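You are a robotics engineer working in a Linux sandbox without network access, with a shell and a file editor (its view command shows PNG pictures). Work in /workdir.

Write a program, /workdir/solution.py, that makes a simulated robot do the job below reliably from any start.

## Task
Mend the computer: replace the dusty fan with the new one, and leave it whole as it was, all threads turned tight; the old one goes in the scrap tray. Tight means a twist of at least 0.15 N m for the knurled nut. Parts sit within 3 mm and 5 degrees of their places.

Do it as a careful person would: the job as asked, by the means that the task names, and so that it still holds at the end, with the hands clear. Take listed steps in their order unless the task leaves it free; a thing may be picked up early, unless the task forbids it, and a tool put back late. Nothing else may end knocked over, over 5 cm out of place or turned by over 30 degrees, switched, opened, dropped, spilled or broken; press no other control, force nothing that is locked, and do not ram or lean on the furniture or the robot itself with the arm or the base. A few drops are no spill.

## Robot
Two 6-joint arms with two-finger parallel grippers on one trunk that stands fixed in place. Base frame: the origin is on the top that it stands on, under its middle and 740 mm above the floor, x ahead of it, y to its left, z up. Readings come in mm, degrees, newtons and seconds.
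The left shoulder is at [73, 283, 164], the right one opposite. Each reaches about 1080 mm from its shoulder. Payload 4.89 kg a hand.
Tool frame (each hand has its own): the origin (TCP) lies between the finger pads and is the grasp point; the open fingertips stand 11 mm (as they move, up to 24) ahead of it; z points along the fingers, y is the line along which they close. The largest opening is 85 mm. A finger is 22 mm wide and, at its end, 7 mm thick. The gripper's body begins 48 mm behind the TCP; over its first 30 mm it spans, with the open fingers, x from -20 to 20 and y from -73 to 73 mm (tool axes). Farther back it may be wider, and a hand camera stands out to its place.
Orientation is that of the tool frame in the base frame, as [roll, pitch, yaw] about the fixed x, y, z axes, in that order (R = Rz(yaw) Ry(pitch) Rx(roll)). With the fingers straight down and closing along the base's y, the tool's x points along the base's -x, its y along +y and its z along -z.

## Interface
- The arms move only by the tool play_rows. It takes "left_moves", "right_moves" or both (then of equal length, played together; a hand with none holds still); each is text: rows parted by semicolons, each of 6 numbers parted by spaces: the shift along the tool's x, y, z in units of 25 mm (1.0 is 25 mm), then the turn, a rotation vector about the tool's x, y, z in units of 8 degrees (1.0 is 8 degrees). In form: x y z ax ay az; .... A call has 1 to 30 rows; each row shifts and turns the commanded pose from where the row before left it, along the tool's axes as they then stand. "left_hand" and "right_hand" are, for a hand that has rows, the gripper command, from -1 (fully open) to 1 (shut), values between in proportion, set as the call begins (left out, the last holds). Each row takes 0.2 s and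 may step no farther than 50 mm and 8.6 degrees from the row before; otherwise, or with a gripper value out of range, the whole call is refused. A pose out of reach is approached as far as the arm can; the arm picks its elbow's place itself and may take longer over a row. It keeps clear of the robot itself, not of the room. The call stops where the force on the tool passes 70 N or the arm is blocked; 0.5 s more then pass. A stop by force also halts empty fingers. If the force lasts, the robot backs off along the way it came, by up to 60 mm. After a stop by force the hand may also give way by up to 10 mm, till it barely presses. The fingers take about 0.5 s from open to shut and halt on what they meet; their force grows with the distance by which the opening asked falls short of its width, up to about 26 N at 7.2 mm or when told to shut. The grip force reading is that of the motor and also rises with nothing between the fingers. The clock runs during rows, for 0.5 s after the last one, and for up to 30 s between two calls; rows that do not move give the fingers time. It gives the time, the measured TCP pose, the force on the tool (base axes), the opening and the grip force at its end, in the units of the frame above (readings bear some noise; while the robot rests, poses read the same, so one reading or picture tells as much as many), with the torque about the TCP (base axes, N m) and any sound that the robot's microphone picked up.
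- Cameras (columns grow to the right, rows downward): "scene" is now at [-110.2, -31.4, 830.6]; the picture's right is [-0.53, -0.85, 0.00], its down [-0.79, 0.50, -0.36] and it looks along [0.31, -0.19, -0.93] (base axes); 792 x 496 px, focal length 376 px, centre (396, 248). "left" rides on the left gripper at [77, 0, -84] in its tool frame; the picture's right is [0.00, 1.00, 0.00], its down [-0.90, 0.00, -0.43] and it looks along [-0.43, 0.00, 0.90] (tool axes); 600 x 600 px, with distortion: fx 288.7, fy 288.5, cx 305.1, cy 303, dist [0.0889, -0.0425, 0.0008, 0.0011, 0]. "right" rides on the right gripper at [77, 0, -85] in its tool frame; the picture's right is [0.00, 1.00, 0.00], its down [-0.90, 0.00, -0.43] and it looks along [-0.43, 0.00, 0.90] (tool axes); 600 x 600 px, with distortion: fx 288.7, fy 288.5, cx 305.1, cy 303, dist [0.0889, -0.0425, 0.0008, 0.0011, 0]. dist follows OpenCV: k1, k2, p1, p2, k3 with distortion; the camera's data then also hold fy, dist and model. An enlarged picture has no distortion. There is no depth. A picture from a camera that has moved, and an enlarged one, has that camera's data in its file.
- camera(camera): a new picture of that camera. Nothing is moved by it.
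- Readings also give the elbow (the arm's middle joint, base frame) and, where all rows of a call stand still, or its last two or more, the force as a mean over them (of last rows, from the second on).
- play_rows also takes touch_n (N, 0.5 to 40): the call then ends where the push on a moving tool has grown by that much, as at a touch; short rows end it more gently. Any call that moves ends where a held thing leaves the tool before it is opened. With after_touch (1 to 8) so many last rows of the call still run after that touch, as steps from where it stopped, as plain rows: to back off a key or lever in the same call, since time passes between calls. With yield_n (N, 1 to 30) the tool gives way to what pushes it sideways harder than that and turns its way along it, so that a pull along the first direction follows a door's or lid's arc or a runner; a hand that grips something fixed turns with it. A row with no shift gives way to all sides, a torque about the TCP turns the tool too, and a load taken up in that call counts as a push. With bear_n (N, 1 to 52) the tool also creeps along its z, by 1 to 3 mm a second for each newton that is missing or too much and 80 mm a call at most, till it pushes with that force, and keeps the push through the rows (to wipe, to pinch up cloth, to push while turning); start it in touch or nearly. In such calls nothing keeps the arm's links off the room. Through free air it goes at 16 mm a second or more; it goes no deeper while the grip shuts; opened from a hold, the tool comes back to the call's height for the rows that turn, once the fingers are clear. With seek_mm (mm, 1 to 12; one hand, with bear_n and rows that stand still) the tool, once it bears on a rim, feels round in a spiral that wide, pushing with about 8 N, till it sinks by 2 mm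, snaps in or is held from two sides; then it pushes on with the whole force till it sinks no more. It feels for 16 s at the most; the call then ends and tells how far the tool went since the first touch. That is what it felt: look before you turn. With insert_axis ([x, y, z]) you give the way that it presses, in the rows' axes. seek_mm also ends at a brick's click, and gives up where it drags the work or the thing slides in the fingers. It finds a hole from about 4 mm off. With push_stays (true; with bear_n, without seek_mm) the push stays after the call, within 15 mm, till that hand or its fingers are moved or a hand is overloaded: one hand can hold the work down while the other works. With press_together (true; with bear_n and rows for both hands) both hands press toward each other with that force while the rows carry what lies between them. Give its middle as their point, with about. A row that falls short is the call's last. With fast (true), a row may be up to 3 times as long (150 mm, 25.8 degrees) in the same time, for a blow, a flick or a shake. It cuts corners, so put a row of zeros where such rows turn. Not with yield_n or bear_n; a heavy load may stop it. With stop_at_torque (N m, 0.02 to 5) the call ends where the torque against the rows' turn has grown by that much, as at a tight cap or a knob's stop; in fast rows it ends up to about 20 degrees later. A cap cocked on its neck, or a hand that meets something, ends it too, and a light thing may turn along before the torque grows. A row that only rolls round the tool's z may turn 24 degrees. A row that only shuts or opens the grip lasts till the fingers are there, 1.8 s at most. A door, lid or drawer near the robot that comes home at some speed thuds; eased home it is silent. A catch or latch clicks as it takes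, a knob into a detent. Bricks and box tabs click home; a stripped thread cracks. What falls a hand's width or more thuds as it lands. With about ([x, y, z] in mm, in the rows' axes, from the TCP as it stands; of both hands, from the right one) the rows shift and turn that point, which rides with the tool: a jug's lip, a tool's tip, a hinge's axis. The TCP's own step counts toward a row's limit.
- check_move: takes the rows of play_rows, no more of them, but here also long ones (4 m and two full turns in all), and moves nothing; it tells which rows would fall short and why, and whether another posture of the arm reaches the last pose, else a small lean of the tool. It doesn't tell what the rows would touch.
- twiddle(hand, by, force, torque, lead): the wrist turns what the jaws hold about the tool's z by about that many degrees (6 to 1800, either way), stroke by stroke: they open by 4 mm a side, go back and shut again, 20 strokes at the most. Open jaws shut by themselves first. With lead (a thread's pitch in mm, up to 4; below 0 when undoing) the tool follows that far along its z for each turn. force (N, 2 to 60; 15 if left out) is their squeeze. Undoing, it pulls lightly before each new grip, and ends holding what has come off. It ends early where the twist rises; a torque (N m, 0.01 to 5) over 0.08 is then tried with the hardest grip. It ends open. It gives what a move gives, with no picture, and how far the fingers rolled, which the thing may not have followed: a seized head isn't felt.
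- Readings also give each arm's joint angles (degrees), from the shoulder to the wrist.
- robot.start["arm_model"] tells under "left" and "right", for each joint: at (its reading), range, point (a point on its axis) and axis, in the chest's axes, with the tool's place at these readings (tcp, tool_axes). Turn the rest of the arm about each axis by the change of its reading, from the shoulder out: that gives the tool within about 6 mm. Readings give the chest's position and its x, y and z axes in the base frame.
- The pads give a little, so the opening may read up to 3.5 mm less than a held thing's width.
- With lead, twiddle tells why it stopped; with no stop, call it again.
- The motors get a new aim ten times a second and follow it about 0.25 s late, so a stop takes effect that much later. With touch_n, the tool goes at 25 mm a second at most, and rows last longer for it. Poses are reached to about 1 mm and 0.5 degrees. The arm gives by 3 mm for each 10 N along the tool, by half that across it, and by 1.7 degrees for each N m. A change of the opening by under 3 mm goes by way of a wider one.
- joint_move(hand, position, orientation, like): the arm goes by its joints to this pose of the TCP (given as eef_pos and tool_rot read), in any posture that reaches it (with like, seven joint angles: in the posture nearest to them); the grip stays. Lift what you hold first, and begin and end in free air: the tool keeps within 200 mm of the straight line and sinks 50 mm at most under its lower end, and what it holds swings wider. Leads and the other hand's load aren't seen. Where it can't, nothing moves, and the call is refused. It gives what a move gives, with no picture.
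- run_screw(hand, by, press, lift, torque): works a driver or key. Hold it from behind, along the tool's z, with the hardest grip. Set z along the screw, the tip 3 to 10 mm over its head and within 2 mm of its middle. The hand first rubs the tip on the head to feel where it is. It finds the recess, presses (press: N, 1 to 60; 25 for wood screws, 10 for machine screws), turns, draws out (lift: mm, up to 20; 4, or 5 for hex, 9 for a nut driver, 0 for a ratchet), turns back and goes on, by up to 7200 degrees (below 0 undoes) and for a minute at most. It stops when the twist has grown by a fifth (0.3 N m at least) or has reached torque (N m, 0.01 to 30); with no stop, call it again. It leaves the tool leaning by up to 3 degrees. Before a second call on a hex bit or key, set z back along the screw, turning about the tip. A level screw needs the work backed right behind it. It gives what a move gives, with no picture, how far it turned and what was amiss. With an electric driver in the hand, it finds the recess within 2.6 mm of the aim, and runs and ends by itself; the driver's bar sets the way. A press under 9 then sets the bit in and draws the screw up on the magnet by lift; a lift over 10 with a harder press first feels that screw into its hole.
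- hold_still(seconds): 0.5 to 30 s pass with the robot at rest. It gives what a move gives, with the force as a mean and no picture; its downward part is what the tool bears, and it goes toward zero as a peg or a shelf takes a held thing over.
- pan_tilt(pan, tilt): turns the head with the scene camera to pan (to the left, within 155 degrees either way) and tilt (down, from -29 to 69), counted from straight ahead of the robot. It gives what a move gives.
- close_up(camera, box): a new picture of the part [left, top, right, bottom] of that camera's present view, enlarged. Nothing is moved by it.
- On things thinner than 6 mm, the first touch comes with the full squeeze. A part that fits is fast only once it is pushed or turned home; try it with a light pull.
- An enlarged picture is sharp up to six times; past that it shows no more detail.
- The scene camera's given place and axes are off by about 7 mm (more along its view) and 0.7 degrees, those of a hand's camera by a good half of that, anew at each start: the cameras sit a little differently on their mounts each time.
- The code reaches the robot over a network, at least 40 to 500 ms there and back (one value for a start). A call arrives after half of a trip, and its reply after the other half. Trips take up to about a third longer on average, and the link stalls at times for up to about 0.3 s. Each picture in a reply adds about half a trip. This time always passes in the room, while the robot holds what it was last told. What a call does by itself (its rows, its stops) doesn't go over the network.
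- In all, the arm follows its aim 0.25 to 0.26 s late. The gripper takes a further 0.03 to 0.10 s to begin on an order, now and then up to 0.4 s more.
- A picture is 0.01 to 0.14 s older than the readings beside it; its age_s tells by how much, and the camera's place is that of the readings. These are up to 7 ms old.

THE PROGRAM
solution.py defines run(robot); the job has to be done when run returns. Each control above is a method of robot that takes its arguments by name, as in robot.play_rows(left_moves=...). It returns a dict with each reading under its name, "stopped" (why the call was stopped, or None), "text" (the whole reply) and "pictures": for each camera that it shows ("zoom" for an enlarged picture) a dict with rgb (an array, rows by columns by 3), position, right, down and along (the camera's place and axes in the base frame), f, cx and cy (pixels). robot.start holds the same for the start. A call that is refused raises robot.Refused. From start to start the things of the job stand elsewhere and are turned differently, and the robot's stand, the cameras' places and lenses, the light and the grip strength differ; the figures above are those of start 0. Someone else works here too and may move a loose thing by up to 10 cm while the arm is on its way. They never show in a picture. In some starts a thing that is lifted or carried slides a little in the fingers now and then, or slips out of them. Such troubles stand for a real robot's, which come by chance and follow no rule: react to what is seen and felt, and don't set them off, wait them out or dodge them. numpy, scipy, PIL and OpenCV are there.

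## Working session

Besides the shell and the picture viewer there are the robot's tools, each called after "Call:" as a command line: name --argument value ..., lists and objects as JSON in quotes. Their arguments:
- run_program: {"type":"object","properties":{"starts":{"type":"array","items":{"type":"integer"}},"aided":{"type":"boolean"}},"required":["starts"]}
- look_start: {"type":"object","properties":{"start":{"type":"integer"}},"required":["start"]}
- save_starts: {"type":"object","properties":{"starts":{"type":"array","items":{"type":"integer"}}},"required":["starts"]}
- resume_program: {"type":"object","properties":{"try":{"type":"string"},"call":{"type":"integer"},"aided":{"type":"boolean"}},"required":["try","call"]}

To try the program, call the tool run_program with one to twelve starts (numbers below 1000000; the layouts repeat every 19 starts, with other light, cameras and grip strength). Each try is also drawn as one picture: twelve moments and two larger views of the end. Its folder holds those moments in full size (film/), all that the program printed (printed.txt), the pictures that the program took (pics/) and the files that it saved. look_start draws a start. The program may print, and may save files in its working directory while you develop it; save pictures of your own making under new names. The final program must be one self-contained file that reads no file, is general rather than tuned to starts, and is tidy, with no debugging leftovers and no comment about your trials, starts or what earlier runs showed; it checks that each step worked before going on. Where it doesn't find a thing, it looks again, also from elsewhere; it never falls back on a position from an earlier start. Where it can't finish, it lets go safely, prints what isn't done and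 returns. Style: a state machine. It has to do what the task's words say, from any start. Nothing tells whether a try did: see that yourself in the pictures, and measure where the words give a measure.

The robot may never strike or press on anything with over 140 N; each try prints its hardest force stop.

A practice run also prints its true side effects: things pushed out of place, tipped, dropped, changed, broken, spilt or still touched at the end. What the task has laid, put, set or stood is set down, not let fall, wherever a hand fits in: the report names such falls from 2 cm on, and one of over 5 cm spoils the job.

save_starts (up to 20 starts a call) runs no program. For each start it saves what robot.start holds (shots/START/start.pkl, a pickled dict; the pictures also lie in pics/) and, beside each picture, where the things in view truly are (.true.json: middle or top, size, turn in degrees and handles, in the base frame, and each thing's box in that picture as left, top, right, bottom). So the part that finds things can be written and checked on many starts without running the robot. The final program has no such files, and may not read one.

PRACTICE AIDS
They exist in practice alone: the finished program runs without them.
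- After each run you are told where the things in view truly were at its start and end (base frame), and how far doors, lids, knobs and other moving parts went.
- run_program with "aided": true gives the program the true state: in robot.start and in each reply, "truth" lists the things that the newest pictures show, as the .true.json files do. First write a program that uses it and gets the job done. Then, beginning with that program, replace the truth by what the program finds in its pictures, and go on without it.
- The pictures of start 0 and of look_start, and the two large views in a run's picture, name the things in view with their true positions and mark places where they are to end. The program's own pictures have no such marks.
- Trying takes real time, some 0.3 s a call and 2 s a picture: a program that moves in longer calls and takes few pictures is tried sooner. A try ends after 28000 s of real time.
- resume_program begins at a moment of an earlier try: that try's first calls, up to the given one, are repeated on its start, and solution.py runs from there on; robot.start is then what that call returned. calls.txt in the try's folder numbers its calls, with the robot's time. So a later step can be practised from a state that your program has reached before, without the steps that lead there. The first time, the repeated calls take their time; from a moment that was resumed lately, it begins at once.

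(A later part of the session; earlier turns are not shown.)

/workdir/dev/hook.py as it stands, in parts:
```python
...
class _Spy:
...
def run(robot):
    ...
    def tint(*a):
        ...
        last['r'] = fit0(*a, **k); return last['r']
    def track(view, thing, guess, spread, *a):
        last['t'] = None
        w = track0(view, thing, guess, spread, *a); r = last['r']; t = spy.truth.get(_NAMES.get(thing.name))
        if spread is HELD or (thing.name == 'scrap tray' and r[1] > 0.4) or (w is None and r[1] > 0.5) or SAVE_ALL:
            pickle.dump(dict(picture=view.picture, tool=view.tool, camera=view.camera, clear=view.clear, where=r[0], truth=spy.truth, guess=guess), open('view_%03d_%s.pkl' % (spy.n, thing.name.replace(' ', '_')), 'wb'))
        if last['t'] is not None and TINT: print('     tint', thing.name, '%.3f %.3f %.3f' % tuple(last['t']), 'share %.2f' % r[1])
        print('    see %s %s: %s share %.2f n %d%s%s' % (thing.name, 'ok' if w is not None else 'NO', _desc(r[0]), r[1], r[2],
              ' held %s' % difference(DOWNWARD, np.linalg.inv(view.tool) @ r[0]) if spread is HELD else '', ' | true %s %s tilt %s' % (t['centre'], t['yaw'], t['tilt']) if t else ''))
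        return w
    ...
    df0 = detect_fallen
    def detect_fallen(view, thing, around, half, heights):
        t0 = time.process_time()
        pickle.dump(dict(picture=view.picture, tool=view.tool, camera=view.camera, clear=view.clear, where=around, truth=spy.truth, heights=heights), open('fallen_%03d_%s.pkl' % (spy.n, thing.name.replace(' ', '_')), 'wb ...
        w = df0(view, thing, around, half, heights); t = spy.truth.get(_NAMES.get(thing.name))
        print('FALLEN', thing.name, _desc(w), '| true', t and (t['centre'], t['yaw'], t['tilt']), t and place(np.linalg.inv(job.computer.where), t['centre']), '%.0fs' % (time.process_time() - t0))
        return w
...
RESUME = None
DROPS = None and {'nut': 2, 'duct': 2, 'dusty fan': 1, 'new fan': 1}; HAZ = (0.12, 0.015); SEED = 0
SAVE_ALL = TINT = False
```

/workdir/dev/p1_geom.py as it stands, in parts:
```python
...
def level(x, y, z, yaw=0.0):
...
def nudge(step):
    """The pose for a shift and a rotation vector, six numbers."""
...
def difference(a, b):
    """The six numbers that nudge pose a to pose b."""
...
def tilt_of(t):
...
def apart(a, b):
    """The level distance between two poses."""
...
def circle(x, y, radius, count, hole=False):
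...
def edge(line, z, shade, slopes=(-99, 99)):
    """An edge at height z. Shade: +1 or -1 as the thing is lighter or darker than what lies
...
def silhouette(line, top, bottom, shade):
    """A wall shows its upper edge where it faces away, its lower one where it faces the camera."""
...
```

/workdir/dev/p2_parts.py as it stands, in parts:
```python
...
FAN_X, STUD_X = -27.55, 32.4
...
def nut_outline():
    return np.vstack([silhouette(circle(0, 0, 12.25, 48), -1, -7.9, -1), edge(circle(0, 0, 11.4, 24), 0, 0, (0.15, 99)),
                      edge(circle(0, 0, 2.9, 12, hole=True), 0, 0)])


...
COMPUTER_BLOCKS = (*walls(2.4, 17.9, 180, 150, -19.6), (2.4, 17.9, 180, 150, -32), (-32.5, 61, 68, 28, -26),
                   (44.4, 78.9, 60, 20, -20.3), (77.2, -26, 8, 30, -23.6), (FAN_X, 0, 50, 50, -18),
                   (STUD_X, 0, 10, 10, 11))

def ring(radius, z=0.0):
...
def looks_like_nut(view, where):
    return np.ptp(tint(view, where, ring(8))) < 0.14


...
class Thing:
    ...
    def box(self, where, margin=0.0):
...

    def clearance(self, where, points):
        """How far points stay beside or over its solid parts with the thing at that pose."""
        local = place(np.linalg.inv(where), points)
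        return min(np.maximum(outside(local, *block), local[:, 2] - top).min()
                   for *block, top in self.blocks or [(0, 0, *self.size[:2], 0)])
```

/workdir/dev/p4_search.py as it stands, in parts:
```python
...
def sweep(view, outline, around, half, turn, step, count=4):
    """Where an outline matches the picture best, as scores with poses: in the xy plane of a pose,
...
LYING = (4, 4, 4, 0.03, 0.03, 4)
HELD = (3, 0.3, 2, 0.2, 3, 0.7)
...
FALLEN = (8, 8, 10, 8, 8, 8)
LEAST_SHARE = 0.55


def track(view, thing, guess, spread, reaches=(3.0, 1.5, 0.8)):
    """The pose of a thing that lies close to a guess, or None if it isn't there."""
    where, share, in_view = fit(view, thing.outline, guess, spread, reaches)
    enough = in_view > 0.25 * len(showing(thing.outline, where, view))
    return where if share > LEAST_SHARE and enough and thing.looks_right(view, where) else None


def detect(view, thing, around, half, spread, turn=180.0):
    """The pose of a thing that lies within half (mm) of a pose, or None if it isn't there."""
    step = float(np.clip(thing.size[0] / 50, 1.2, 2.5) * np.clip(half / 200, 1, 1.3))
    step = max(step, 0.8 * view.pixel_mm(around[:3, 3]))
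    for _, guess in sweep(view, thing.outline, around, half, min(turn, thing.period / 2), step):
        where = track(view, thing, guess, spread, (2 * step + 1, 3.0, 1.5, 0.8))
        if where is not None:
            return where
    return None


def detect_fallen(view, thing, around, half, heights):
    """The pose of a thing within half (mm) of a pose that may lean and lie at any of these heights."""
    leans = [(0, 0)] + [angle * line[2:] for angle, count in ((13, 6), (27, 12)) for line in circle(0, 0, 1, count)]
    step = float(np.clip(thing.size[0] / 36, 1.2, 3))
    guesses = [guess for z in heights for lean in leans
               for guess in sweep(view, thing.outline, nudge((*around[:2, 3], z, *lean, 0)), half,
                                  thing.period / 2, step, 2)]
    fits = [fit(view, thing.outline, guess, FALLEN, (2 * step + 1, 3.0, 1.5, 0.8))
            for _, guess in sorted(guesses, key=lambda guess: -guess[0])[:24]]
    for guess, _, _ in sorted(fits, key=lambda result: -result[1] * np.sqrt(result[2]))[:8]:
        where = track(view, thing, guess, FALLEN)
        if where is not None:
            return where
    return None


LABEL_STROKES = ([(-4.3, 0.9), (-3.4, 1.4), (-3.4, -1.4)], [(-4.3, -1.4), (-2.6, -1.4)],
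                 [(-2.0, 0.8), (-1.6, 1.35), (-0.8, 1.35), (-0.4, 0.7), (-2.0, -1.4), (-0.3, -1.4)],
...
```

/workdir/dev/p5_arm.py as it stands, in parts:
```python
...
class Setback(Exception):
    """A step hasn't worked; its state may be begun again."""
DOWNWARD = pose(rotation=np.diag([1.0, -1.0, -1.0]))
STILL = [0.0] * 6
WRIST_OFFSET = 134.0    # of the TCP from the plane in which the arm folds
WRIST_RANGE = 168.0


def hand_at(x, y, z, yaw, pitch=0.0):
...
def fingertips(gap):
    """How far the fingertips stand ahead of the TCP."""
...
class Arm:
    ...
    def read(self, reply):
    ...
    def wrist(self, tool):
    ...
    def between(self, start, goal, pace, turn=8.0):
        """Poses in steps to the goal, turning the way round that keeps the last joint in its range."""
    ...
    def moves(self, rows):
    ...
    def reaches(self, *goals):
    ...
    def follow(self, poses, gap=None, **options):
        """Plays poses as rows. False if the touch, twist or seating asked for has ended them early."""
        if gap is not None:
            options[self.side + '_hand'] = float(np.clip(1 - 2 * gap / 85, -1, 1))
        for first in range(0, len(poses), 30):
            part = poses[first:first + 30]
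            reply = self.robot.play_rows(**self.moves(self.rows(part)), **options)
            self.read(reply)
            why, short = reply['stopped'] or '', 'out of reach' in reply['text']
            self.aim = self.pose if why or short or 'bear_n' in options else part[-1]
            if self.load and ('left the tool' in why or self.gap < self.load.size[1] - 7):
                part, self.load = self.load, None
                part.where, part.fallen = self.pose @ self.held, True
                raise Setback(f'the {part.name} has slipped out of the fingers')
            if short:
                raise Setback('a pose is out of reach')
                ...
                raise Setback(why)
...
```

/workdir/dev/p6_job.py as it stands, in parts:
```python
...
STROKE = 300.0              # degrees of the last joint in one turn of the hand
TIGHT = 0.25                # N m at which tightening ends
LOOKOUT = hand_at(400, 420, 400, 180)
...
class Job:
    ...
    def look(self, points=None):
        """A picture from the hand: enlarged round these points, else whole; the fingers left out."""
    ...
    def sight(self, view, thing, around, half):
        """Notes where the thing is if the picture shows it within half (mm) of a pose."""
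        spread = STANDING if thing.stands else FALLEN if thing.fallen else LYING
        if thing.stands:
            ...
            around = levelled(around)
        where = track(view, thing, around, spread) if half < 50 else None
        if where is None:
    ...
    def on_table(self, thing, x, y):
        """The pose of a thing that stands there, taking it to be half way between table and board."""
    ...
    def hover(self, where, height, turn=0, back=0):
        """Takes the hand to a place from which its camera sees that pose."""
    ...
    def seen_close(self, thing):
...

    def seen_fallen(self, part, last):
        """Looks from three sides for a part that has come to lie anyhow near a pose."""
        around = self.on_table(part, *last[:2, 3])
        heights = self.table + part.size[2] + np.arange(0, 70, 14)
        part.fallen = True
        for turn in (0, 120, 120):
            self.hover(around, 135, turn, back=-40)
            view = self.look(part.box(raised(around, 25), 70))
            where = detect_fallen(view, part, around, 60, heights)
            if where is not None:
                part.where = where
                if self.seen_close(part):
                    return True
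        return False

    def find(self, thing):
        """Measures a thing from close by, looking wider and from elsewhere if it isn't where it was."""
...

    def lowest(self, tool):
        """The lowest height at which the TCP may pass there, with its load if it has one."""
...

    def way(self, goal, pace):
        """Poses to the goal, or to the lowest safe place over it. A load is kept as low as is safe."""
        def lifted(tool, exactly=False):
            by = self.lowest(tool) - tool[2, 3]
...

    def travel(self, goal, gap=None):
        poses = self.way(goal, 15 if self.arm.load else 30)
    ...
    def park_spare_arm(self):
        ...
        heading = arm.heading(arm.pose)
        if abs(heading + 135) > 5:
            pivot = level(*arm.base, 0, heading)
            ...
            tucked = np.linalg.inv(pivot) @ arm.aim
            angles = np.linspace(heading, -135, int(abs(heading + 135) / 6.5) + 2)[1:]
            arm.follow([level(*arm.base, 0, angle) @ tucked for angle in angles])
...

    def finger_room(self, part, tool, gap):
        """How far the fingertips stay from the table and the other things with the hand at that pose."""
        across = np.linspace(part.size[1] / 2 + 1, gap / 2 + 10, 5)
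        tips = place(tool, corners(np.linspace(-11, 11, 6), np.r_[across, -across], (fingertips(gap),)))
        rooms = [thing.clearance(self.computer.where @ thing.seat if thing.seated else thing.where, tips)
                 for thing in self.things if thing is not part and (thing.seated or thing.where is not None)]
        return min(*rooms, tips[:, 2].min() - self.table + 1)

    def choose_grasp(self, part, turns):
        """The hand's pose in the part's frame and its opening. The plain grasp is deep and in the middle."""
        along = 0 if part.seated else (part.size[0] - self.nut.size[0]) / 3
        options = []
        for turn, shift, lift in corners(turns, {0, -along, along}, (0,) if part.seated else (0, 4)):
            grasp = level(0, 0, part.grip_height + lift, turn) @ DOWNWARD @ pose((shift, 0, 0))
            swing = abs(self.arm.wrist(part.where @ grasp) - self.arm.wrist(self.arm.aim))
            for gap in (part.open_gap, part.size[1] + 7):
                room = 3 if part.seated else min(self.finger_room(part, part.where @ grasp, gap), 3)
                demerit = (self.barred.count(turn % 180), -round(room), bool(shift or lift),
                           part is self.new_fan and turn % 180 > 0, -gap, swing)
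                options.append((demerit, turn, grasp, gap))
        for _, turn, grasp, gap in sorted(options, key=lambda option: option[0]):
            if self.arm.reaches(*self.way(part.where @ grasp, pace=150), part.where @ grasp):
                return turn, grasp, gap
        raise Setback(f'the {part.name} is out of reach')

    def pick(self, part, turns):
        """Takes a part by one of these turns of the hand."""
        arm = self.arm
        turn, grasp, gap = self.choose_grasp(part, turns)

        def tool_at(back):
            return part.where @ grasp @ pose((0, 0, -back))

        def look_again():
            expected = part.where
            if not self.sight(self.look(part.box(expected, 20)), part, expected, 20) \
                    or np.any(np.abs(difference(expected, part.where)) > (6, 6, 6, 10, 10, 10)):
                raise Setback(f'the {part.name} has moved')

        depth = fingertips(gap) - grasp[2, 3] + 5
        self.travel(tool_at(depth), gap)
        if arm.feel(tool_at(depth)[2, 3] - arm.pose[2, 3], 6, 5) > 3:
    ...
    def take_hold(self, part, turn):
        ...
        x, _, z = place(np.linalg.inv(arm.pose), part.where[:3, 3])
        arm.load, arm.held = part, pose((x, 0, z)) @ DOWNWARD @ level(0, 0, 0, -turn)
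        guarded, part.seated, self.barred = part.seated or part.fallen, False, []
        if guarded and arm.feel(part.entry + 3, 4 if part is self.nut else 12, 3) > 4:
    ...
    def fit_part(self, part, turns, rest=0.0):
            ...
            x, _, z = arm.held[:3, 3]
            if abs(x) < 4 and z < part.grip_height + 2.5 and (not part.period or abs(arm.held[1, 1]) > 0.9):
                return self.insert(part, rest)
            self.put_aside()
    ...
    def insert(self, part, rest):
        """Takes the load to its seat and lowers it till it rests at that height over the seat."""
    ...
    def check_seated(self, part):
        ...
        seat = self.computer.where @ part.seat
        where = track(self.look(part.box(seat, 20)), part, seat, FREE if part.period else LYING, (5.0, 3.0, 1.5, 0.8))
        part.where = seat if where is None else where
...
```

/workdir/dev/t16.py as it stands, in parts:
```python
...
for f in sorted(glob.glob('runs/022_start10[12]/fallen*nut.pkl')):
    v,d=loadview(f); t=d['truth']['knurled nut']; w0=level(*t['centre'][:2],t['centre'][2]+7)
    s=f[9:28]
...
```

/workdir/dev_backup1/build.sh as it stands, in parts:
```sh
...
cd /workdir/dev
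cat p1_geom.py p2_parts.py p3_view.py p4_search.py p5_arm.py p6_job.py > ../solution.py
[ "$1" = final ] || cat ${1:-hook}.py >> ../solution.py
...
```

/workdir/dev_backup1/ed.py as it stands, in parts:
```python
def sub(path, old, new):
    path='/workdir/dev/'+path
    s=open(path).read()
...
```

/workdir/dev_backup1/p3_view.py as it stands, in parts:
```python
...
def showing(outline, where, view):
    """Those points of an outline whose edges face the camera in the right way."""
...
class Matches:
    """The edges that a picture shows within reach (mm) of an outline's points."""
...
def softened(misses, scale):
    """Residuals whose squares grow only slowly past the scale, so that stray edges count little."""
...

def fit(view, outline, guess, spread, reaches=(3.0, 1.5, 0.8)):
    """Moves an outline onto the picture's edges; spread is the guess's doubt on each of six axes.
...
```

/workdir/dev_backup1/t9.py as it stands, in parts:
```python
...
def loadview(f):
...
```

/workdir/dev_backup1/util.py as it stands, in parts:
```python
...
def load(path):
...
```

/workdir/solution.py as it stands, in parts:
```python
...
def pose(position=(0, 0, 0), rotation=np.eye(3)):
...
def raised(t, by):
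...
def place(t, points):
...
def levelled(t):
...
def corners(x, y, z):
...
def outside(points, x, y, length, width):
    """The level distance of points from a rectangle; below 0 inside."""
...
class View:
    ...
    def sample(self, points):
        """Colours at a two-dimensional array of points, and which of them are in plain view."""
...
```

View /tmp/m.png

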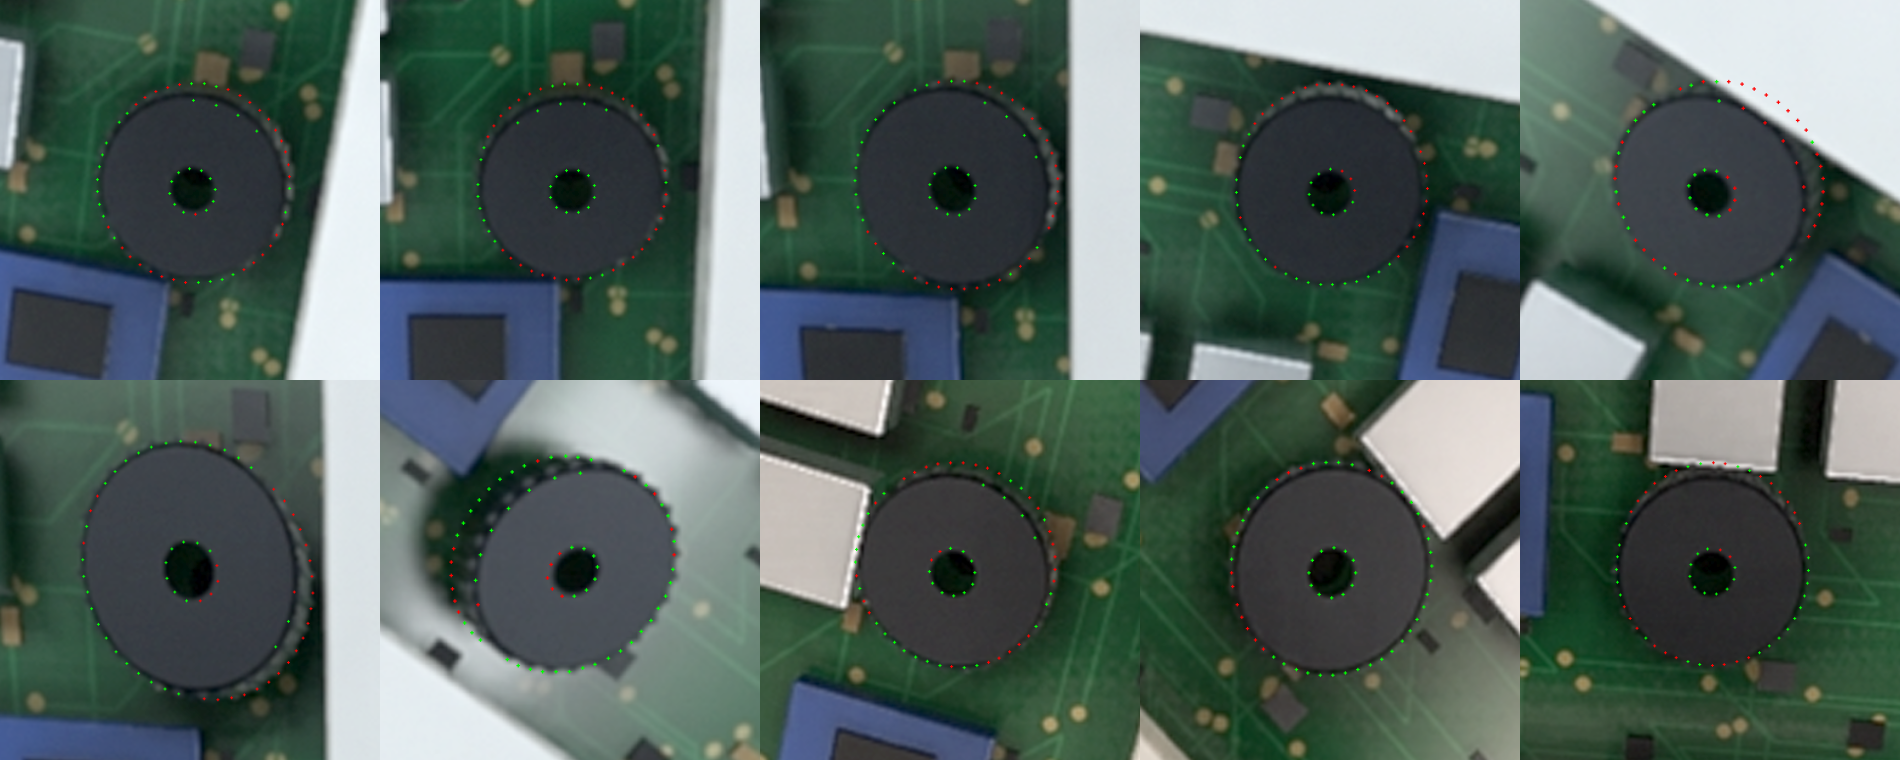

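```bash
cd /workdir/dev; python3 - <<'E'
from ed import sub
s=open('p3_view.py').read()
sub('p3_view.py', s[s.index('def fit(view'):], '''def fit(views, outline, guess, spread, reaches=(3.0, 1.5, 0.8)):
    """Moves an outline onto the edges in pictures; spread is the guess's doubt on each of six axes.
    Gives the pose, the share of the points in view that lie on an edge, and their number."""
    step, spread = np.zeros(6), np.asarray(spread, float)

    def misses(step):
        where = guess @ nudge(step)
        return np.concatenate([m.misses(where) for m in matches])

    for reach in reaches:
        matches = [Matches(view, outline, guess @ nudge(step), reach) for view in views]
        in_view, pixel = sum(m.in_view for m in matches), max(m.pixel for m in matches)
        if sum(len(m.points) for m in matches) < 8:
            return guess, 0.0, in_view
        scale = max(reach / 4, 0.5 * pixel)
        step = least_squares(lambda s: np.r_[softened(misses(s), scale), s / spread], step,
                             method='lm', max_nfev=80).x
    return guess @ nudge(step), (np.abs(misses(step)) < max(0.45, 0.7 * pixel)).sum() / in_view, in_view
''')
s=open('p4_search.py').read()
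sub('p4_search.py', s[s.index('def track('):s.index('def detect(')], '''def track(views, thing, guess, spread, reaches=(3.0, 1.5, 0.8)):
    """The pose of a thing that lies close to a guess, or None if it isn't there."""
    where, share, in_view = fit(views, thing.outline, guess, spread, reaches)
    enough = in_view > 0.25 * sum(len(showing(thing.outline, where, view)) for view in views)
    return where if share > LEAST_SHARE and enough and any(thing.looks_right(view, where) for view in views) else None


''')
sub('p4_search.py', 'where = track(view, thing, guess, spread, (2', 'where = track([view], thing, guess, spread, (2')
s=open('p4_search.py').read()
sub('p4_search.py', s[s.index('def detect_fallen('):s.index('LABEL_STROKES =')], '''def detect_fallen(views, thing, around, half, heights):
    """From pictures taken from several sides: the pose of a thing within half (mm) of a pose,
    that may lean and lie at any of these heights."""
    leans = [(0, 0)] + [angle * line[2:] for angle, count in ((13, 6), (27, 12)) for line in circle(0, 0, 1, count)]
    planes = [nudge((*around[:2, 3], z, *lean, 0)) for z in heights for lean in leans]
    step = float(np.clip(thing.size[0] / 36, 1.2, 3))
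    for view in views:
        found = [hit for plane in planes for hit in sweep(view, thing.outline, plane, half, thing.period / 2, step, 2)]
        guesses = []
        for _, guess in sorted(found, key=lambda hit: tilt_of(hit[1]) / 400 - hit[0]):
            if len(guesses) < 16 and sum(apart(guess, other) < 8 for other in guesses) < 3:
                guesses.append(guess)
        fits = [fit(views, thing.outline, guess, FALLEN, (8.0, 5.0, 3.0, 1.5, 0.8)) for guess in guesses]
        for guess, _, _ in sorted(fits, key=lambda result: -result[1] * np.sqrt(result[2]))[:4]:
            where = track(views, thing, guess, FALLEN)
            if where is not None:
                return where
    return None


''')
import re
s=open('p6_job.py').read()
s=s.replace('track(view, ','track([view], ').replace('track(self.look(part.box(seat, 20)), ','track([self.look(part.box(seat, 20))], ')
open('p6_job.py','w').write(s)
E
cd /workdir; cat > dev/t17.py <<'E'
import sys,time; sys.path.insert(0,'/workdir/dev')
from t9 import *
import vis
np.set_printoptions(suppress=True,precision=1,linewidth=200)
def o1(): return nut_outline()
def o2(): return np.vstack([silhouette(circle(0, 0, 12.25, 48), -1, -7.9, 0), edge(circle(0, 0, 11.4, 24), 0, 0, (0.15, 99)), edge(circle(0, 0, 2.9, 20, hole=True), 0, 1)])
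def o3(): return np.vstack([edge(circle(0, 0, 11.6, 40), 0, 0), edge(circle(0, 0, 2.9, 20, hole=True), 0, 1)])
for run in ('101','102'):
  fs=sorted(glob.glob('runs/022_start%s/fallen*nut.pkl'%run))
  V=[loadview(f) for f in fs]; t=V[0][1]['truth']['knurled nut']; w0=level(*t['centre'][:2],t['centre'][2]+7)
  for o in (o1,o2,o3):
    nut=Thing('nut', o(), looks_like_nut, (25, 25, 14), 0)
    print(run,o.__name__,[ [('%.2f'%a,round(apart(b,w0))) for a,b in sweep(v,nut.outline,w0@level(15,-10,3),60,0,1.2,2)] for v,d in V])
    for k in range(0,len(V)-2,2):
        views=[v for v,d in V[k:k+3]]; t0=time.time()
        w=detect_fallen(views,nut,w0@level(15,-10,0),60,14+np.arange(0,70,14))
        print('    ',None if w is None else (difference(w0,w)[:5],'%.2f'%fit(views,nut.outline,w,FALLEN)[1]),'%.0fs'%(time.time()-t0))
E
python3 dev/t17.py
```

```text
101 o1 [[('0.35', 11), ('0.30', 7)], [('0.32', 7), ('0.32', 11)], [('0.34', 10), ('0.31', 32)], [('0.35', 11), ('0.32', 6)], [('0.38', 1), ('0.36', 40)], [('0.40', 32), ('0.39', 1)], [('0.71', 2), ('0.41', 42)]]
     (array([ 0. , -0.3, -0.1, 21.8, -1.2]), '0.72') 8s
     (array([-0.2, -0.5,  1.1,  4.1, -7.5]), '0.75') 7s
     (array([ 0.2, -0.1,  0.3,  0. , -2.7]), '0.77') 6s
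101 o2 [[('0.58', 2), ('0.41', 42)], [('0.55', 2), ('0.45', 43)], [('0.63', 1), ('0.38', 42)], [('0.60', 1), ('0.39', 40)], [('0.56', 1), ('0.40', 44)], [('0.67', 1), ('0.38', 32)], [('0.69', 2), ('0.42', 43)]]
     (array([ 0. , -0.3,  0.4,  0.6,  3.1]), '0.89') 7s
     (array([-0.1, -0.3,  1.2,  1.6,  1.4]), '0.88') 6s
     (array([ 0.3, -0.2,  0.3,  0.8,  0.4]), '0.90') 4s
101 o3 [[('0.61', 2), ('0.41', 21)], [('0.60', 2), ('0.43', 22)], [('0.64', 1), ('0.41', 22)], [('0.66', 1), ('0.38', 23)], [('0.68', 1), ('0.39', 25)], [('0.66', 1), ('0.40', 34)], [('0.81', 1), ('0.39', 40)]]
     (array([-0.2, -0.5,  1.2, -4.4, -5.3]), '0.84') 5s
     (array([-0.3, -0.7,  1.4,  3.5, -7.1]), '0.83') 5s
     (array([ 0.3, -0.3,  0.6,  0.3, -0.5]), '0.79') 5s
102 o1 [[('0.33', 21), ('0.29', 19)], [('0.39', 22), ('0.38', 50)], [('0.38', 9), ('0.36', 36)], [('0.32', 8), ('0.32', 28)], [('0.39', 10), ('0.34', 28)], [('0.58', 2), ('0.39', 30)]]
     (array([-0.2,  0.1,  1.1, -1.7, -0.9]), '0.70') 12s
     (array([-0.3,  0.3,  0.3, -3.6, -1.6]), '0.67') 19s
102 o2 [[('0.63', 1), ('0.43', 30)], [('0.56', 1), ('0.38', 23)], [('0.63', 1), ('0.40', 30)], [('0.57', 1), ('0.43', 48)], [('0.58', 2), ('0.39', 31)], [('0.66', 1), ('0.38', 23)]]
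     (array([-0.2,  0.1,  0.5,  2.5,  1.2]), '0.89') 6s
     (array([-0.3,  0.2,  0.1,  1.3,  0.1]), '0.87') 7s
102 o3 [[('0.71', 1), ('0.41', 26)], [('0.64', 1), ('0.39', 30)], [('0.68', 1), ('0.38', 31)], [('0.61', 2), ('0.36', 33)], [('0.72', 2), ('0.37', 29)], [('0.76', 1), ('0.38', 31)]]
     (array([-0.2, -0. ,  1.6, -5.6, -5.3]), '0.88') 4s
     (array([-0.3,  0.2,  0.3, -2.8,  0. ]), '0.87') 4s
```

```bash
cd /workdir/dev; python3 - <<'E'
from ed import sub
sub('p2_parts.py', '''-1, -7.9, -1), edge(circle(0, 0, 11.4, 24), 0, 0, (0.15, 99)),
                      edge(circle(0, 0, 2.9, 12, hole=True), 0, 0)])''', '''-1, -7.9, 0), edge(circle(0, 0, 11.4, 24), 0, 0, (0.15, 99)),
                      edge(circle(0, 0, 2.9, 20, hole=True), 0, 1)])''')
sub('p2_parts.py', '''    return np.ptp(tint(view, where, ring(8))) < 0.14
''', '''    rgb, clear = view.sample(place(where, np.r_[ring(5.5), ring(9)])[None])
    if not clear.any():
        return False
    dark, light = np.percentile(rgb[clear].mean(1), (15, 85))
    return light < 1.35 * dark + 12 and np.ptp(tint(view, where, ring(8))) < 0.14
''')
sub('p2_parts.py', '''(FAN_X, 0, 50, 50, -18),
                   (STUD_X, 0, 10, 10, 11))''', '''(FAN_X, 0, 54, 54, -18),
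                   (FAN_X, 0, 44, 44, -8), (STUD_X, 0, 46, 52, -5), (STUD_X, 0, 6, 6, 11))''')
s=open('p2_parts.py').read()
sub('p2_parts.py', s[s.index('    def clearance('):], '''    def clearance(self, where, points, margin, slope):
        """How far points stay over slopes that fall away from a margin round its solid parts."""
        local = place(np.linalg.inv(where), points)
        return min((local[:, 2] - top + slope * np.maximum(outside(local, *block) - margin, 0)).min()
                   for *block, top in self.blocks or [(0, 0, *self.size[:2], 0)])
''')
sub('p4_search.py', '''def track(views, thing, guess, spread, reaches=(3.0, 1.5, 0.8)):''', '''def track(views, thing, guess, spread, reaches=(3.0, 1.5, 0.8), least=0.55):''')
sub('p4_search.py', 'share > LEAST_SHARE and', 'share > least and')
sub('p4_search.py', 'LEAST_SHARE = 0.55\n', '')
sub('p4_search.py', 'track(views, thing, guess, FALLEN)', 'track(views, thing, guess, FALLEN, least=0.68)')
# arm
sub('p5_arm.py', '''        for first in range(0, len(poses), 30):
            part = poses[first:first + 30]
            reply = self.robot.play_rows(**self.moves(self.rows(part)), **options)
''', '''        path = [self.aim]
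        for first in range(0, len(poses), 30):
            rows = self.rows(poses[first:first + 30])
            path += poses[first:first + 30]
            reply = self.robot.play_rows(**self.moves(rows), **options)
''')
sub('p5_arm.py', "else part[-1]", "else path[-1]")
sub('p5_arm.py', '''                part, self.load = self.load, None
                part.where, part.fallen = self.pose @ self.held, True
''', '''                part, self.load = self.load, None
                stop = np.argmin([np.linalg.norm(tool[:3, 3] - self.pose[:3, 3]) for tool in path])
                part.where, part.fallen = path[max(0, stop - ROWS_TO_STOP)] @ self.held, True
''')
sub('p5_arm.py', '''WRIST_RANGE = 168.0
''', '''WRIST_RANGE = 168.0
ROWS_TO_STOP = 3        # that are still played once a load has slipped out
''')
sub('p5_arm.py', "STILL = [0.0] * 6\n", "")
# job
s=open('p6_job.py').read()
sub('p6_job.py', "STANDING if thing.stands else FALLEN if thing.fallen else LYING", "STANDING if thing.stands else LYING")
sub('p6_job.py', s[s.index('    def seen_fallen('):s.index('    def find(self')], '''    def seen_fallen(self, part, last):
        """Looks from three sides for a part that has come to lie anyhow near a pose."""
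        around, views = self.on_table(part, *last[:2, 3]), []
        for turn in (0, 120, 120):
            self.hover(around, 135, turn, back=-25)
            views.append(self.look(part.box(raised(around, 25), 65)))
        where = detect_fallen(views, part, around, 60, self.table + part.size[2] + np.arange(0, 70, 14))
        if where is None:
            return False
        part.where, part.fallen = where, True
        return self.seen_close(part)

''')
s=open('p6_job.py').read()
sub('p6_job.py', s[s.index('    def lowest('):s.index('    def way(')], '''    def clearance(self, points, margin, slope, part=None):
        """How far points stay from the things other than this part."""
        return min(thing.clearance(self.computer.where @ thing.seat if thing.seated else thing.where,
                                   points, margin, slope)
                   for thing in self.things if thing is not part and (thing.seated or thing.where is not None))

    def lifted(self, tool, exactly=False):
        """A pose of the hand, raised if need be to the lowest height at which it and its load may pass there."""
        arm = self.arm
        if arm.load:
            length, width, height = arm.load.size
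            under = corners(np.linspace(-length, length, 10) / 2, np.linspace(-width, width, 5) / 2, (0, -height))
            tips = corners((-11, 0, 11), (-arm.gap / 2 - 9, arm.gap / 2 + 9), (fingertips(arm.gap),))
            lows = place(tool, np.r_[place(arm.held, under), tips])
        else:
            lows = place(tool, corners((-22, 0, 22), np.linspace(-54, 54, 7), (fingertips(0) + 12,)))
        by = max(self.table + LOOSE_HEIGHT - lows[:, 2].min(), 8 - self.clearance(lows, 12, 1, arm.load))
        return raised(tool, by if exactly or by > 0 else 0)

''')
s=open('p6_job.py').read()
sub('p6_job.py', s[s.index('        def lifted(tool, exactly'):s.index('    def travel(')], '''        arm, loaded = self.arm, self.arm.load is not None
        across = arm.between(self.lifted(arm.aim), self.lifted(goal), pace, 8 if pace < 50 else 45)
        poses = [arm.aim]
        for tool in [self.lifted(tool, loaded) for tool in [arm.aim] + across]:
            poses += arm.between(poses[-1], tool, 1.5 * pace if len(poses) > 1 else pace / 2, 8.2 if pace < 50 else 46)
        return poses[1:]

''')
sub('p6_job.py', '''TIGHT = 0.25 ''', '''LOOSE_HEIGHT = 33.0         # over the table, at which a load clears whatever may lie loose on it
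PARKED = -165.0             # the heading of the spare arm
TIGHT = 0.25 ''')
sub('p6_job.py', '''        if abs(heading + 135) > 5:''', '''        if abs(heading - PARKED) > 5:''')
sub('p6_job.py', '''np.linspace(heading, -135, int(abs(heading + 135) / 6.5) + 2)''', '''np.linspace(heading, PARKED, int(abs(heading - PARKED) / 6.5) + 2)''')
s=open('p6_job.py').read()
sub('p6_job.py', s[s.index('    def finger_room('):s.index('    def pick(')], '''    def finger_room(self, part, tool, gap):
        """How far the fingertips stay from the table and the other things with the hand at that pose."""
        across = np.linspace(part.size[1] / 2 + 1, gap / 2 + 9, 5)
        tips = place(tool, corners(np.linspace(-11, 11, 6), np.r_[across, -across], (fingertips(gap),)))
        return min(self.clearance(tips, 2, 4, part), tips[:, 2].min() - self.table + 1)

    def grasps(self, part, turn):
        """Poses of the hand in the part's frame, each with how odd it is: the plain one, deep and in the
        middle, and for a loose part others that are off the middle, shallow, or lean less than the part."""
        plain = level(0, 0, part.grip_height, turn) @ DOWNWARD
        if part.seated:
            return [(0, plain)]
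        roll, pitch = difference(part.where @ plain, levelled(part.where @ plain) @ DOWNWARD)[3:5]
        leans = [(0, 0), (0, pitch), (roll / 2, pitch), (roll, pitch)] if tilt_of(part.where) > 4 else [(0, 0)]
        along, pivot = (part.size[0] - self.nut.size[0]) / 3, part.grip_height + 4
        return [(bool(shift) + bool(lift) + odd,
                 plain @ nudge((shift, 0, pivot - lift, *lean, 0)) @ pose((0, 0, -pivot)))
                for odd, lean in enumerate(leans) for shift in {0, -along, along} for lift in (0, 4)]

    def choose_grasp(self, part, turns):
        """The turn and pose of the hand in the part's frame, and its opening, that suit best."""
        options = []
        for turn in turns:
            for odd, grasp in self.grasps(part, turn):
                swing = abs(self.arm.wrist(part.where @ grasp) - self.arm.wrist(self.arm.aim))
                for gap in (part.open_gap, part.size[1] + 7):
                    room = 2 if part.seated else np.clip(self.finger_room(part, part.where @ grasp, gap), -6, 2)
                    demerit = (self.barred.count(turn % 180) - room // 2, odd, part is self.new_fan and turn % 180 > 0,
                               -gap, swing)
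                    options.append((demerit, turn, grasp, gap))
        for _, turn, grasp, gap in sorted(options, key=lambda option: option[0]):
            tool = part.where @ grasp
            if self.arm.reaches(*self.way(tool, pace=150), tool):
                return turn, grasp, gap
        raise Setback(f'the {part.name} is out of reach')

''')
sub('p6_job.py', '''        arm.load, arm.held = part, pose((x, 0, z)) @ DOWNWARD @ level(0, 0, 0, -turn)
''', '''        up = arm.pose[:3, :3].T @ part.where[:3, 2]
        pitch = np.degrees(np.arctan2(-up[0], -up[2]))
        arm.load, arm.held = part, nudge((x, 0, z, 0, pitch, 0)) @ DOWNWARD @ level(0, 0, 0, -turn)
''')
sub('p6_job.py', '''            if abs(x) < 4 and z < part.grip_height + 2.5 and (not part.period or abs(arm.held[1, 1]) > 0.9):
''', '''            square = tilt_of(DOWNWARD @ arm.held) < 4 and (not part.period or abs(arm.held[1, 1]) > 0.9)
            if square and abs(x) < 4 and z < part.grip_height + 2.5:
''')
sub('p6_job.py', '''        depth = fingertips(gap) - grasp[2, 3] + 5
''', '''        tips = corners((-11, 11), (-gap / 2, gap / 2), (fingertips(gap),))
        depth = 5 - place(grasp, tips)[:, 2].min()
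''')
# hook
s=open('hook.py').read()
s=s.replace("def track(view, thing, guess, spread, *a):\n        last['t'] = None\n        w = track0(view, thing, guess, spread, *a);","def track(views, thing, guess, spread, *a, **k):\n        last['t'] = None; view = views[0]\n        w = track0(views, thing, guess, spread, *a, **k);")
s=s.replace("def detect_fallen(view, thing","def detect_fallen(views, thing").replace("df0(view,","df0(views,")
s=s.replace("pickle.dump(dict(picture=view.picture, tool=view.tool, camera=view.camera, clear=view.clear, where=around, truth=spy.truth, heights=heights), open('fallen_%03d_%s.pkl' % (spy.n, thing","for k, view in enumerate(views): pickle.dump(dict(picture=view.picture, tool=view.tool, camera=view.camera, clear=view.clear, where=around, truth=spy.truth, heights=heights), open('fallen_%03d%d_%s.pkl' % (spy.n, k, thing")
s=s.replace("if spread is HELD or (thing.name == 'scrap tray' and r[1] > 0.4) or (w is None and r[1] > 0.5) or SAVE_ALL:","if (w is None and r[1] > 0.5) or SAVE_ALL:")
s=s.replace("DROPS = None and {'nut'","DROPS = {'nut'")
open('hook.py','w').write(s)
E
grep -n "lowest" p6_job.py; ./build.sh; python3 - <<'E'
import sys; sys.path.insert(0,'/workdir')
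from solution import *
# sign check of the pitch in take_hold
for p in (10,-20):
    held=nudge((1,0,9,0,p,0))@DOWNWARD@level(0,0,0,-90)
    tool=hand_at(100,50,80,33,7); where=tool@held
    up=tool[:3,:3].T@where[:3,2]; print(p,np.degrees(np.arctan2(-up[0],-up[2])), tilt_of(DOWNWARD@held))
w=nudge((100,50,30,10,-15,0))@level(0,0,0,40); plain=level(0,0,9,90)@DOWNWARD
r,p=difference(w@plain,levelled(w@plain)@DOWNWARD)[3:5]; print(r,p,tilt_of(w@plain@nudge((0,0,0,r,p,0))@DOWNWARD))
E
rm -rf /workdir/__pycache__
```

```text
199:        """A pose of the hand, raised if need be to the lowest height at which it and its load may pass there."""
212:        """Poses to the goal, or to the lowest safe place over it. A load is kept as low as is safe."""
1435 ../solution.py
10 9.999999999999998 9.999999999999975
-20 -19.999999999999996 20.00000000000001
17.92381573889222 1.9332884072137286 0.047575421389101494
```

Call:
run_program --starts '[100,101,102,103,112,117]' --aided true

```text
start 100: the program ran to its end; ended at 1024 s after 641 calls; force stops 0; side effects: none; picture: runs/025_start100/film.png
truly, at the start (base frame, mm): fan middle [219.0, -97.0, 18.0], turned 5.0 degrees; air duct middle [146.0, 132.0, 46.0], turned -90.0 degrees; knurled nut middle [146.0, 100.0, 60.0], turned -90.0 degrees; dusty fan middle [146.0, 160.0, 43.0], turned -90.0 degrees; scrap tray top [151.0, -223.0, 4.0], turned -83.0 degrees; computer leaflet middle [506.0, 515.0, 133.0], turned -90.0 degrees; vice jaw middle [740.0, 199.0, 130.0], slid to -0.0 (shut 0.0, open 80.0); vice screw bar middle [740.0, 125.0, 106.0], turned to 0.0 degrees (shut 0.0, open 200.0)
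truly, at the end (base frame, mm): fan middle [130.0, 159.0, 43.0], turned -102.0 degrees; air duct middle [124.0, 131.0, 46.0], turned -102.0 degrees; knurled nut middle [118.0, 100.0, 60.0], turned 134.0 degrees; dusty fan middle [152.0, -224.0, 12.0], turned -143.0 degrees; scrap tray top [151.0, -223.0, 4.0], turned -83.0 degrees; computer leaflet middle [506.0, 515.0, 133.0], turned -90.0 degrees; red patch lead middle [270.0, 530.0, 2.0]
truly, parts that move: vice jaw slides from 0 (shut) to 80 (open) mm: -0 at the start, -0 to -0 on the way, -0 at the end; vice screw bar turns from 0 (shut) to 200 (open) degrees: 0 at the start, 0 to 0 on the way, 0 at the end

start 101: the program ran to its end; ended at 494 s after 318 calls; force stops 0; side effects: none; picture: runs/025_start101/film.png
truly, at the start (base frame, mm): fan middle [171.0, -65.0, 18.0], turned 149.0 degrees; air duct middle [196.0, 82.0, 46.0], turned -90.0 degrees; knurled nut middle [196.0, 50.0, 60.0], turned -90.0 degrees; dusty fan middle [196.0, 110.0, 43.0], turned -90.0 degrees; vice jaw middle [790.0, 149.0, 130.0], slid to -0.0 (shut 0.0, open 80.0); vice screw bar middle [790.0, 75.0, 106.0], turned to 0.0 degrees (shut 0.0, open 200.0); computer leaflet middle [544.0, 474.0, 133.0], turned -90.0 degrees
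truly, at the end (base frame, mm): fan middle [171.0, -65.0, 18.0], turned 149.0 degrees; air duct middle [194.0, 84.0, 46.0], turned -91.0 degrees; knurled nut middle [416.0, 80.0, 7.0], turned 86.0 degrees; dusty fan middle [195.0, 111.0, 43.0], turned -91.0 degrees; scrap tray top [190.0, -287.0, 4.0], turned -100.0 degrees; computer leaflet middle [544.0, 474.0, 133.0], turned -90.0 degrees; red patch lead middle [320.0, 480.0, 2.0]; yellow patch lead middle [320.0, 544.0, 2.0]; black patch lead middle [320.0, 608.0, 2.0]
truly, parts that move: vice jaw slides from 0 (shut) to 80 (open) mm: -0 at the start, -0 to -0 on the way, -0 at the end; vice screw bar turns from 0 (shut) to 200 (open) degrees: 0 at the start, 0 to 0 on the way, 0 at the end

start 102: the program ran to its end; ended at 1058 s after 586 calls; force stops 0; side effects: none; picture: runs/025_start102/film.png
truly, at the start (base frame, mm): fan middle [240.0, -27.0, 18.0], turned -9.0 degrees; air duct middle [196.0, 132.0, 46.0], turned -90.0 degrees; knurled nut middle [196.0, 100.0, 60.0], turned -90.0 degrees; dusty fan middle [196.0, 160.0, 43.0], turned -90.0 degrees; scrap tray top [194.0, -225.0, 4.0], turned -91.0 degrees; computer leaflet middle [556.0, 515.0, 133.0], turned -90.0 degrees; vice screw bar middle [790.0, 125.0, 106.0], turned to 0.0 degrees (shut 0.0, open 200.0); vice jaw middle [790.0, 199.0, 130.0], slid to -0.0 (shut 0.0, open 80.0); red patch lead middle [320.0, 530.0, 2.0]
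truly, at the end (base frame, mm): fan middle [240.0, -27.0, 18.0], turned -9.0 degrees; air duct middle [432.0, 4.0, 7.0], turned -91.0 degrees; knurled nut middle [408.0, 121.0, 7.0], turned 166.0 degrees; dusty fan middle [206.0, 32.0, 35.0], turned -91.0 degrees; scrap tray top [194.0, -225.0, 4.0], turned -91.0 degrees; computer leaflet middle [556.0, 515.0, 133.0], turned -90.0 degrees; red patch lead middle [320.0, 530.0, 2.0]; yellow patch lead middle [320.0, 594.0, 2.0]
truly, parts that move: vice screw bar turns from 0 (shut) to 200 (open) degrees: 0 at the start, 0 to 0 on the way, 0 at the end; vice jaw slides from 0 (shut) to 80 (open) mm: -0 at the start, -0 to -0 on the way, -0 at the end

start 103: the program ran to its end; ended at 488 s after 266 calls; force stops 0; side effects: none; picture: runs/025_start103/film.png
truly, at the start (base frame, mm): fan middle [244.0, -111.0, 18.0], turned 135.0 degrees; air duct middle [196.0, 132.0, 46.0], turned -90.0 degrees; knurled nut middle [196.0, 100.0, 60.0], turned -90.0 degrees; dusty fan middle [196.0, 160.0, 43.0], turned -90.0 degrees; scrap tray top [193.0, -222.0, 4.0], turned -90.0 degrees; computer leaflet middle [547.0, 530.0, 133.0], turned -90.0 degrees; vice jaw middle [790.0, 200.0, 130.0], slid to -0.0 (shut 0.0, open 80.0); red patch lead middle [320.0, 530.0, 2.0]; vice screw bar middle [790.0, 125.0, 106.0], turned to 0.0 degrees (shut 0.0, open 200.0); yellow patch lead middle [320.0, 594.0, 2.0]
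truly, at the end (base frame, mm): fan middle [244.0, -111.0, 18.0], turned 135.0 degrees; air duct middle [226.0, 95.0, 34.0], turned -99.0 degrees; knurled nut middle [428.0, 134.0, 7.0], turned 151.0 degrees; dusty fan middle [180.0, 156.0, 43.0], turned -100.0 degrees; scrap tray top [193.0, -222.0, 4.0], turned -90.0 degrees; computer leaflet middle [547.0, 530.0, 133.0], turned -90.0 degrees; red patch lead middle [320.0, 530.0, 2.0]; yellow patch lead middle [320.0, 594.0, 2.0]
truly, parts that move: vice jaw slides from 0 (shut) to 80 (open) mm: -0 at the start, -0 to -0 on the way, -0 at the end; vice screw bar turns from 0 (shut) to 200 (open) degrees: 0 at the start, 0 to 0 on the way, 0 at the end

start 112: the program ran to its end; ended at 995 s after 656 calls; force stops 2, the hardest at 77 N; side effects: none; picture: runs/025_start112/film.png
truly, at the start (base frame, mm): fan middle [70.0, -147.0, 8.0], turned 64.0 degrees; air duct middle [196.0, 32.0, 46.0], turned -90.0 degrees; knurled nut middle [196.0, 0.0, 60.0], turned -90.0 degrees; dusty fan middle [196.0, 60.0, 43.0], turned -90.0 degrees; vice jaw middle [790.0, 100.0, 130.0], slid to -0.0 (shut 0.0, open 80.0); repair board middle [249.0, -30.0, 5.0], turned -90.0 degrees; vice screw bar middle [790.0, 25.0, 106.0], turned to 0.0 degrees (shut 0.0, open 200.0); class computer middle [214.0, 30.0, 37.0], turned -90.0 degrees; computer leaflet middle [556.0, 415.0, 133.0], turned -90.0 degrees
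truly, at the end (base frame, mm): fan middle [195.0, 61.0, 43.0], turned -91.0 degrees; air duct middle [194.0, 34.0, 46.0], turned -90.0 degrees; knurled nut middle [251.0, 6.0, 28.0], turned 41.0 degrees; dusty fan middle [165.0, -328.0, 12.0], turned 169.0 degrees; scrap tray top [165.0, -330.0, 4.0], turned -87.0 degrees; computer leaflet middle [571.0, 421.0, 133.0], turned -90.0 degrees; red patch lead middle [320.0, 430.0, 2.0]; yellow patch lead middle [320.0, 494.0, 2.0]; black patch lead middle [320.0, 558.0, 2.0]
truly, parts that move: vice jaw slides from 0 (shut) to 80 (open) mm: -0 at the start, -0 to -0 on the way, -0 at the end; vice screw bar turns from 0 (shut) to 200 (open) degrees: 0 at the start, 0 to 0 on the way, 0 at the end; lab balance tare button slides from 0 (shut) to 2 (open) mm: -0 at the start, -0 to -0 on the way, -0 at the end

start 117: the program ran to its end; ended at 952 s after 644 calls; force stops 5, the hardest at 77 N; side effects: none; picture: runs/025_start117/film.png
truly, at the start (base frame, mm): fan middle [151.0, -183.0, 18.0], turned 59.0 degrees; air duct middle [196.0, 32.0, 46.0], turned -90.0 degrees; knurled nut middle [196.0, 0.0, 60.0], turned -90.0 degrees; dusty fan middle [196.0, 60.0, 43.0], turned -90.0 degrees; vice jaw middle [790.0, 99.0, 130.0], slid to -0.0 (shut 0.0, open 80.0); vice screw bar middle [790.0, 25.0, 106.0], turned to 0.0 degrees (shut 0.0, open 200.0); computer leaflet middle [549.0, 408.0, 133.0], turned -90.0 degrees
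truly, at the end (base frame, mm): fan middle [195.0, 60.0, 43.0], turned -90.0 degrees; air duct middle [195.0, 32.0, 46.0], turned -91.0 degrees; knurled nut middle [308.0, 11.0, 23.0], turned 66.0 degrees; dusty fan middle [183.0, -332.0, 12.0], turned 158.0 degrees; scrap tray top [183.0, -333.0, 4.0], turned -82.0 degrees; computer leaflet middle [558.0, 468.0, 133.0], turned -84.0 degrees; red patch lead middle [320.0, 430.0, 2.0]; yellow patch lead middle [320.0, 494.0, 2.0]; black patch lead middle [320.0, 558.0, 2.0]
truly, parts that move: vice jaw slides from 0 (shut) to 80 (open) mm: -0 at the start, -0 to -0 on the way, -0 at the end; vice screw bar turns from 0 (shut) to 200 (open) degrees: 0 at the start, 0 to 0 on the way, 0 at the end
```

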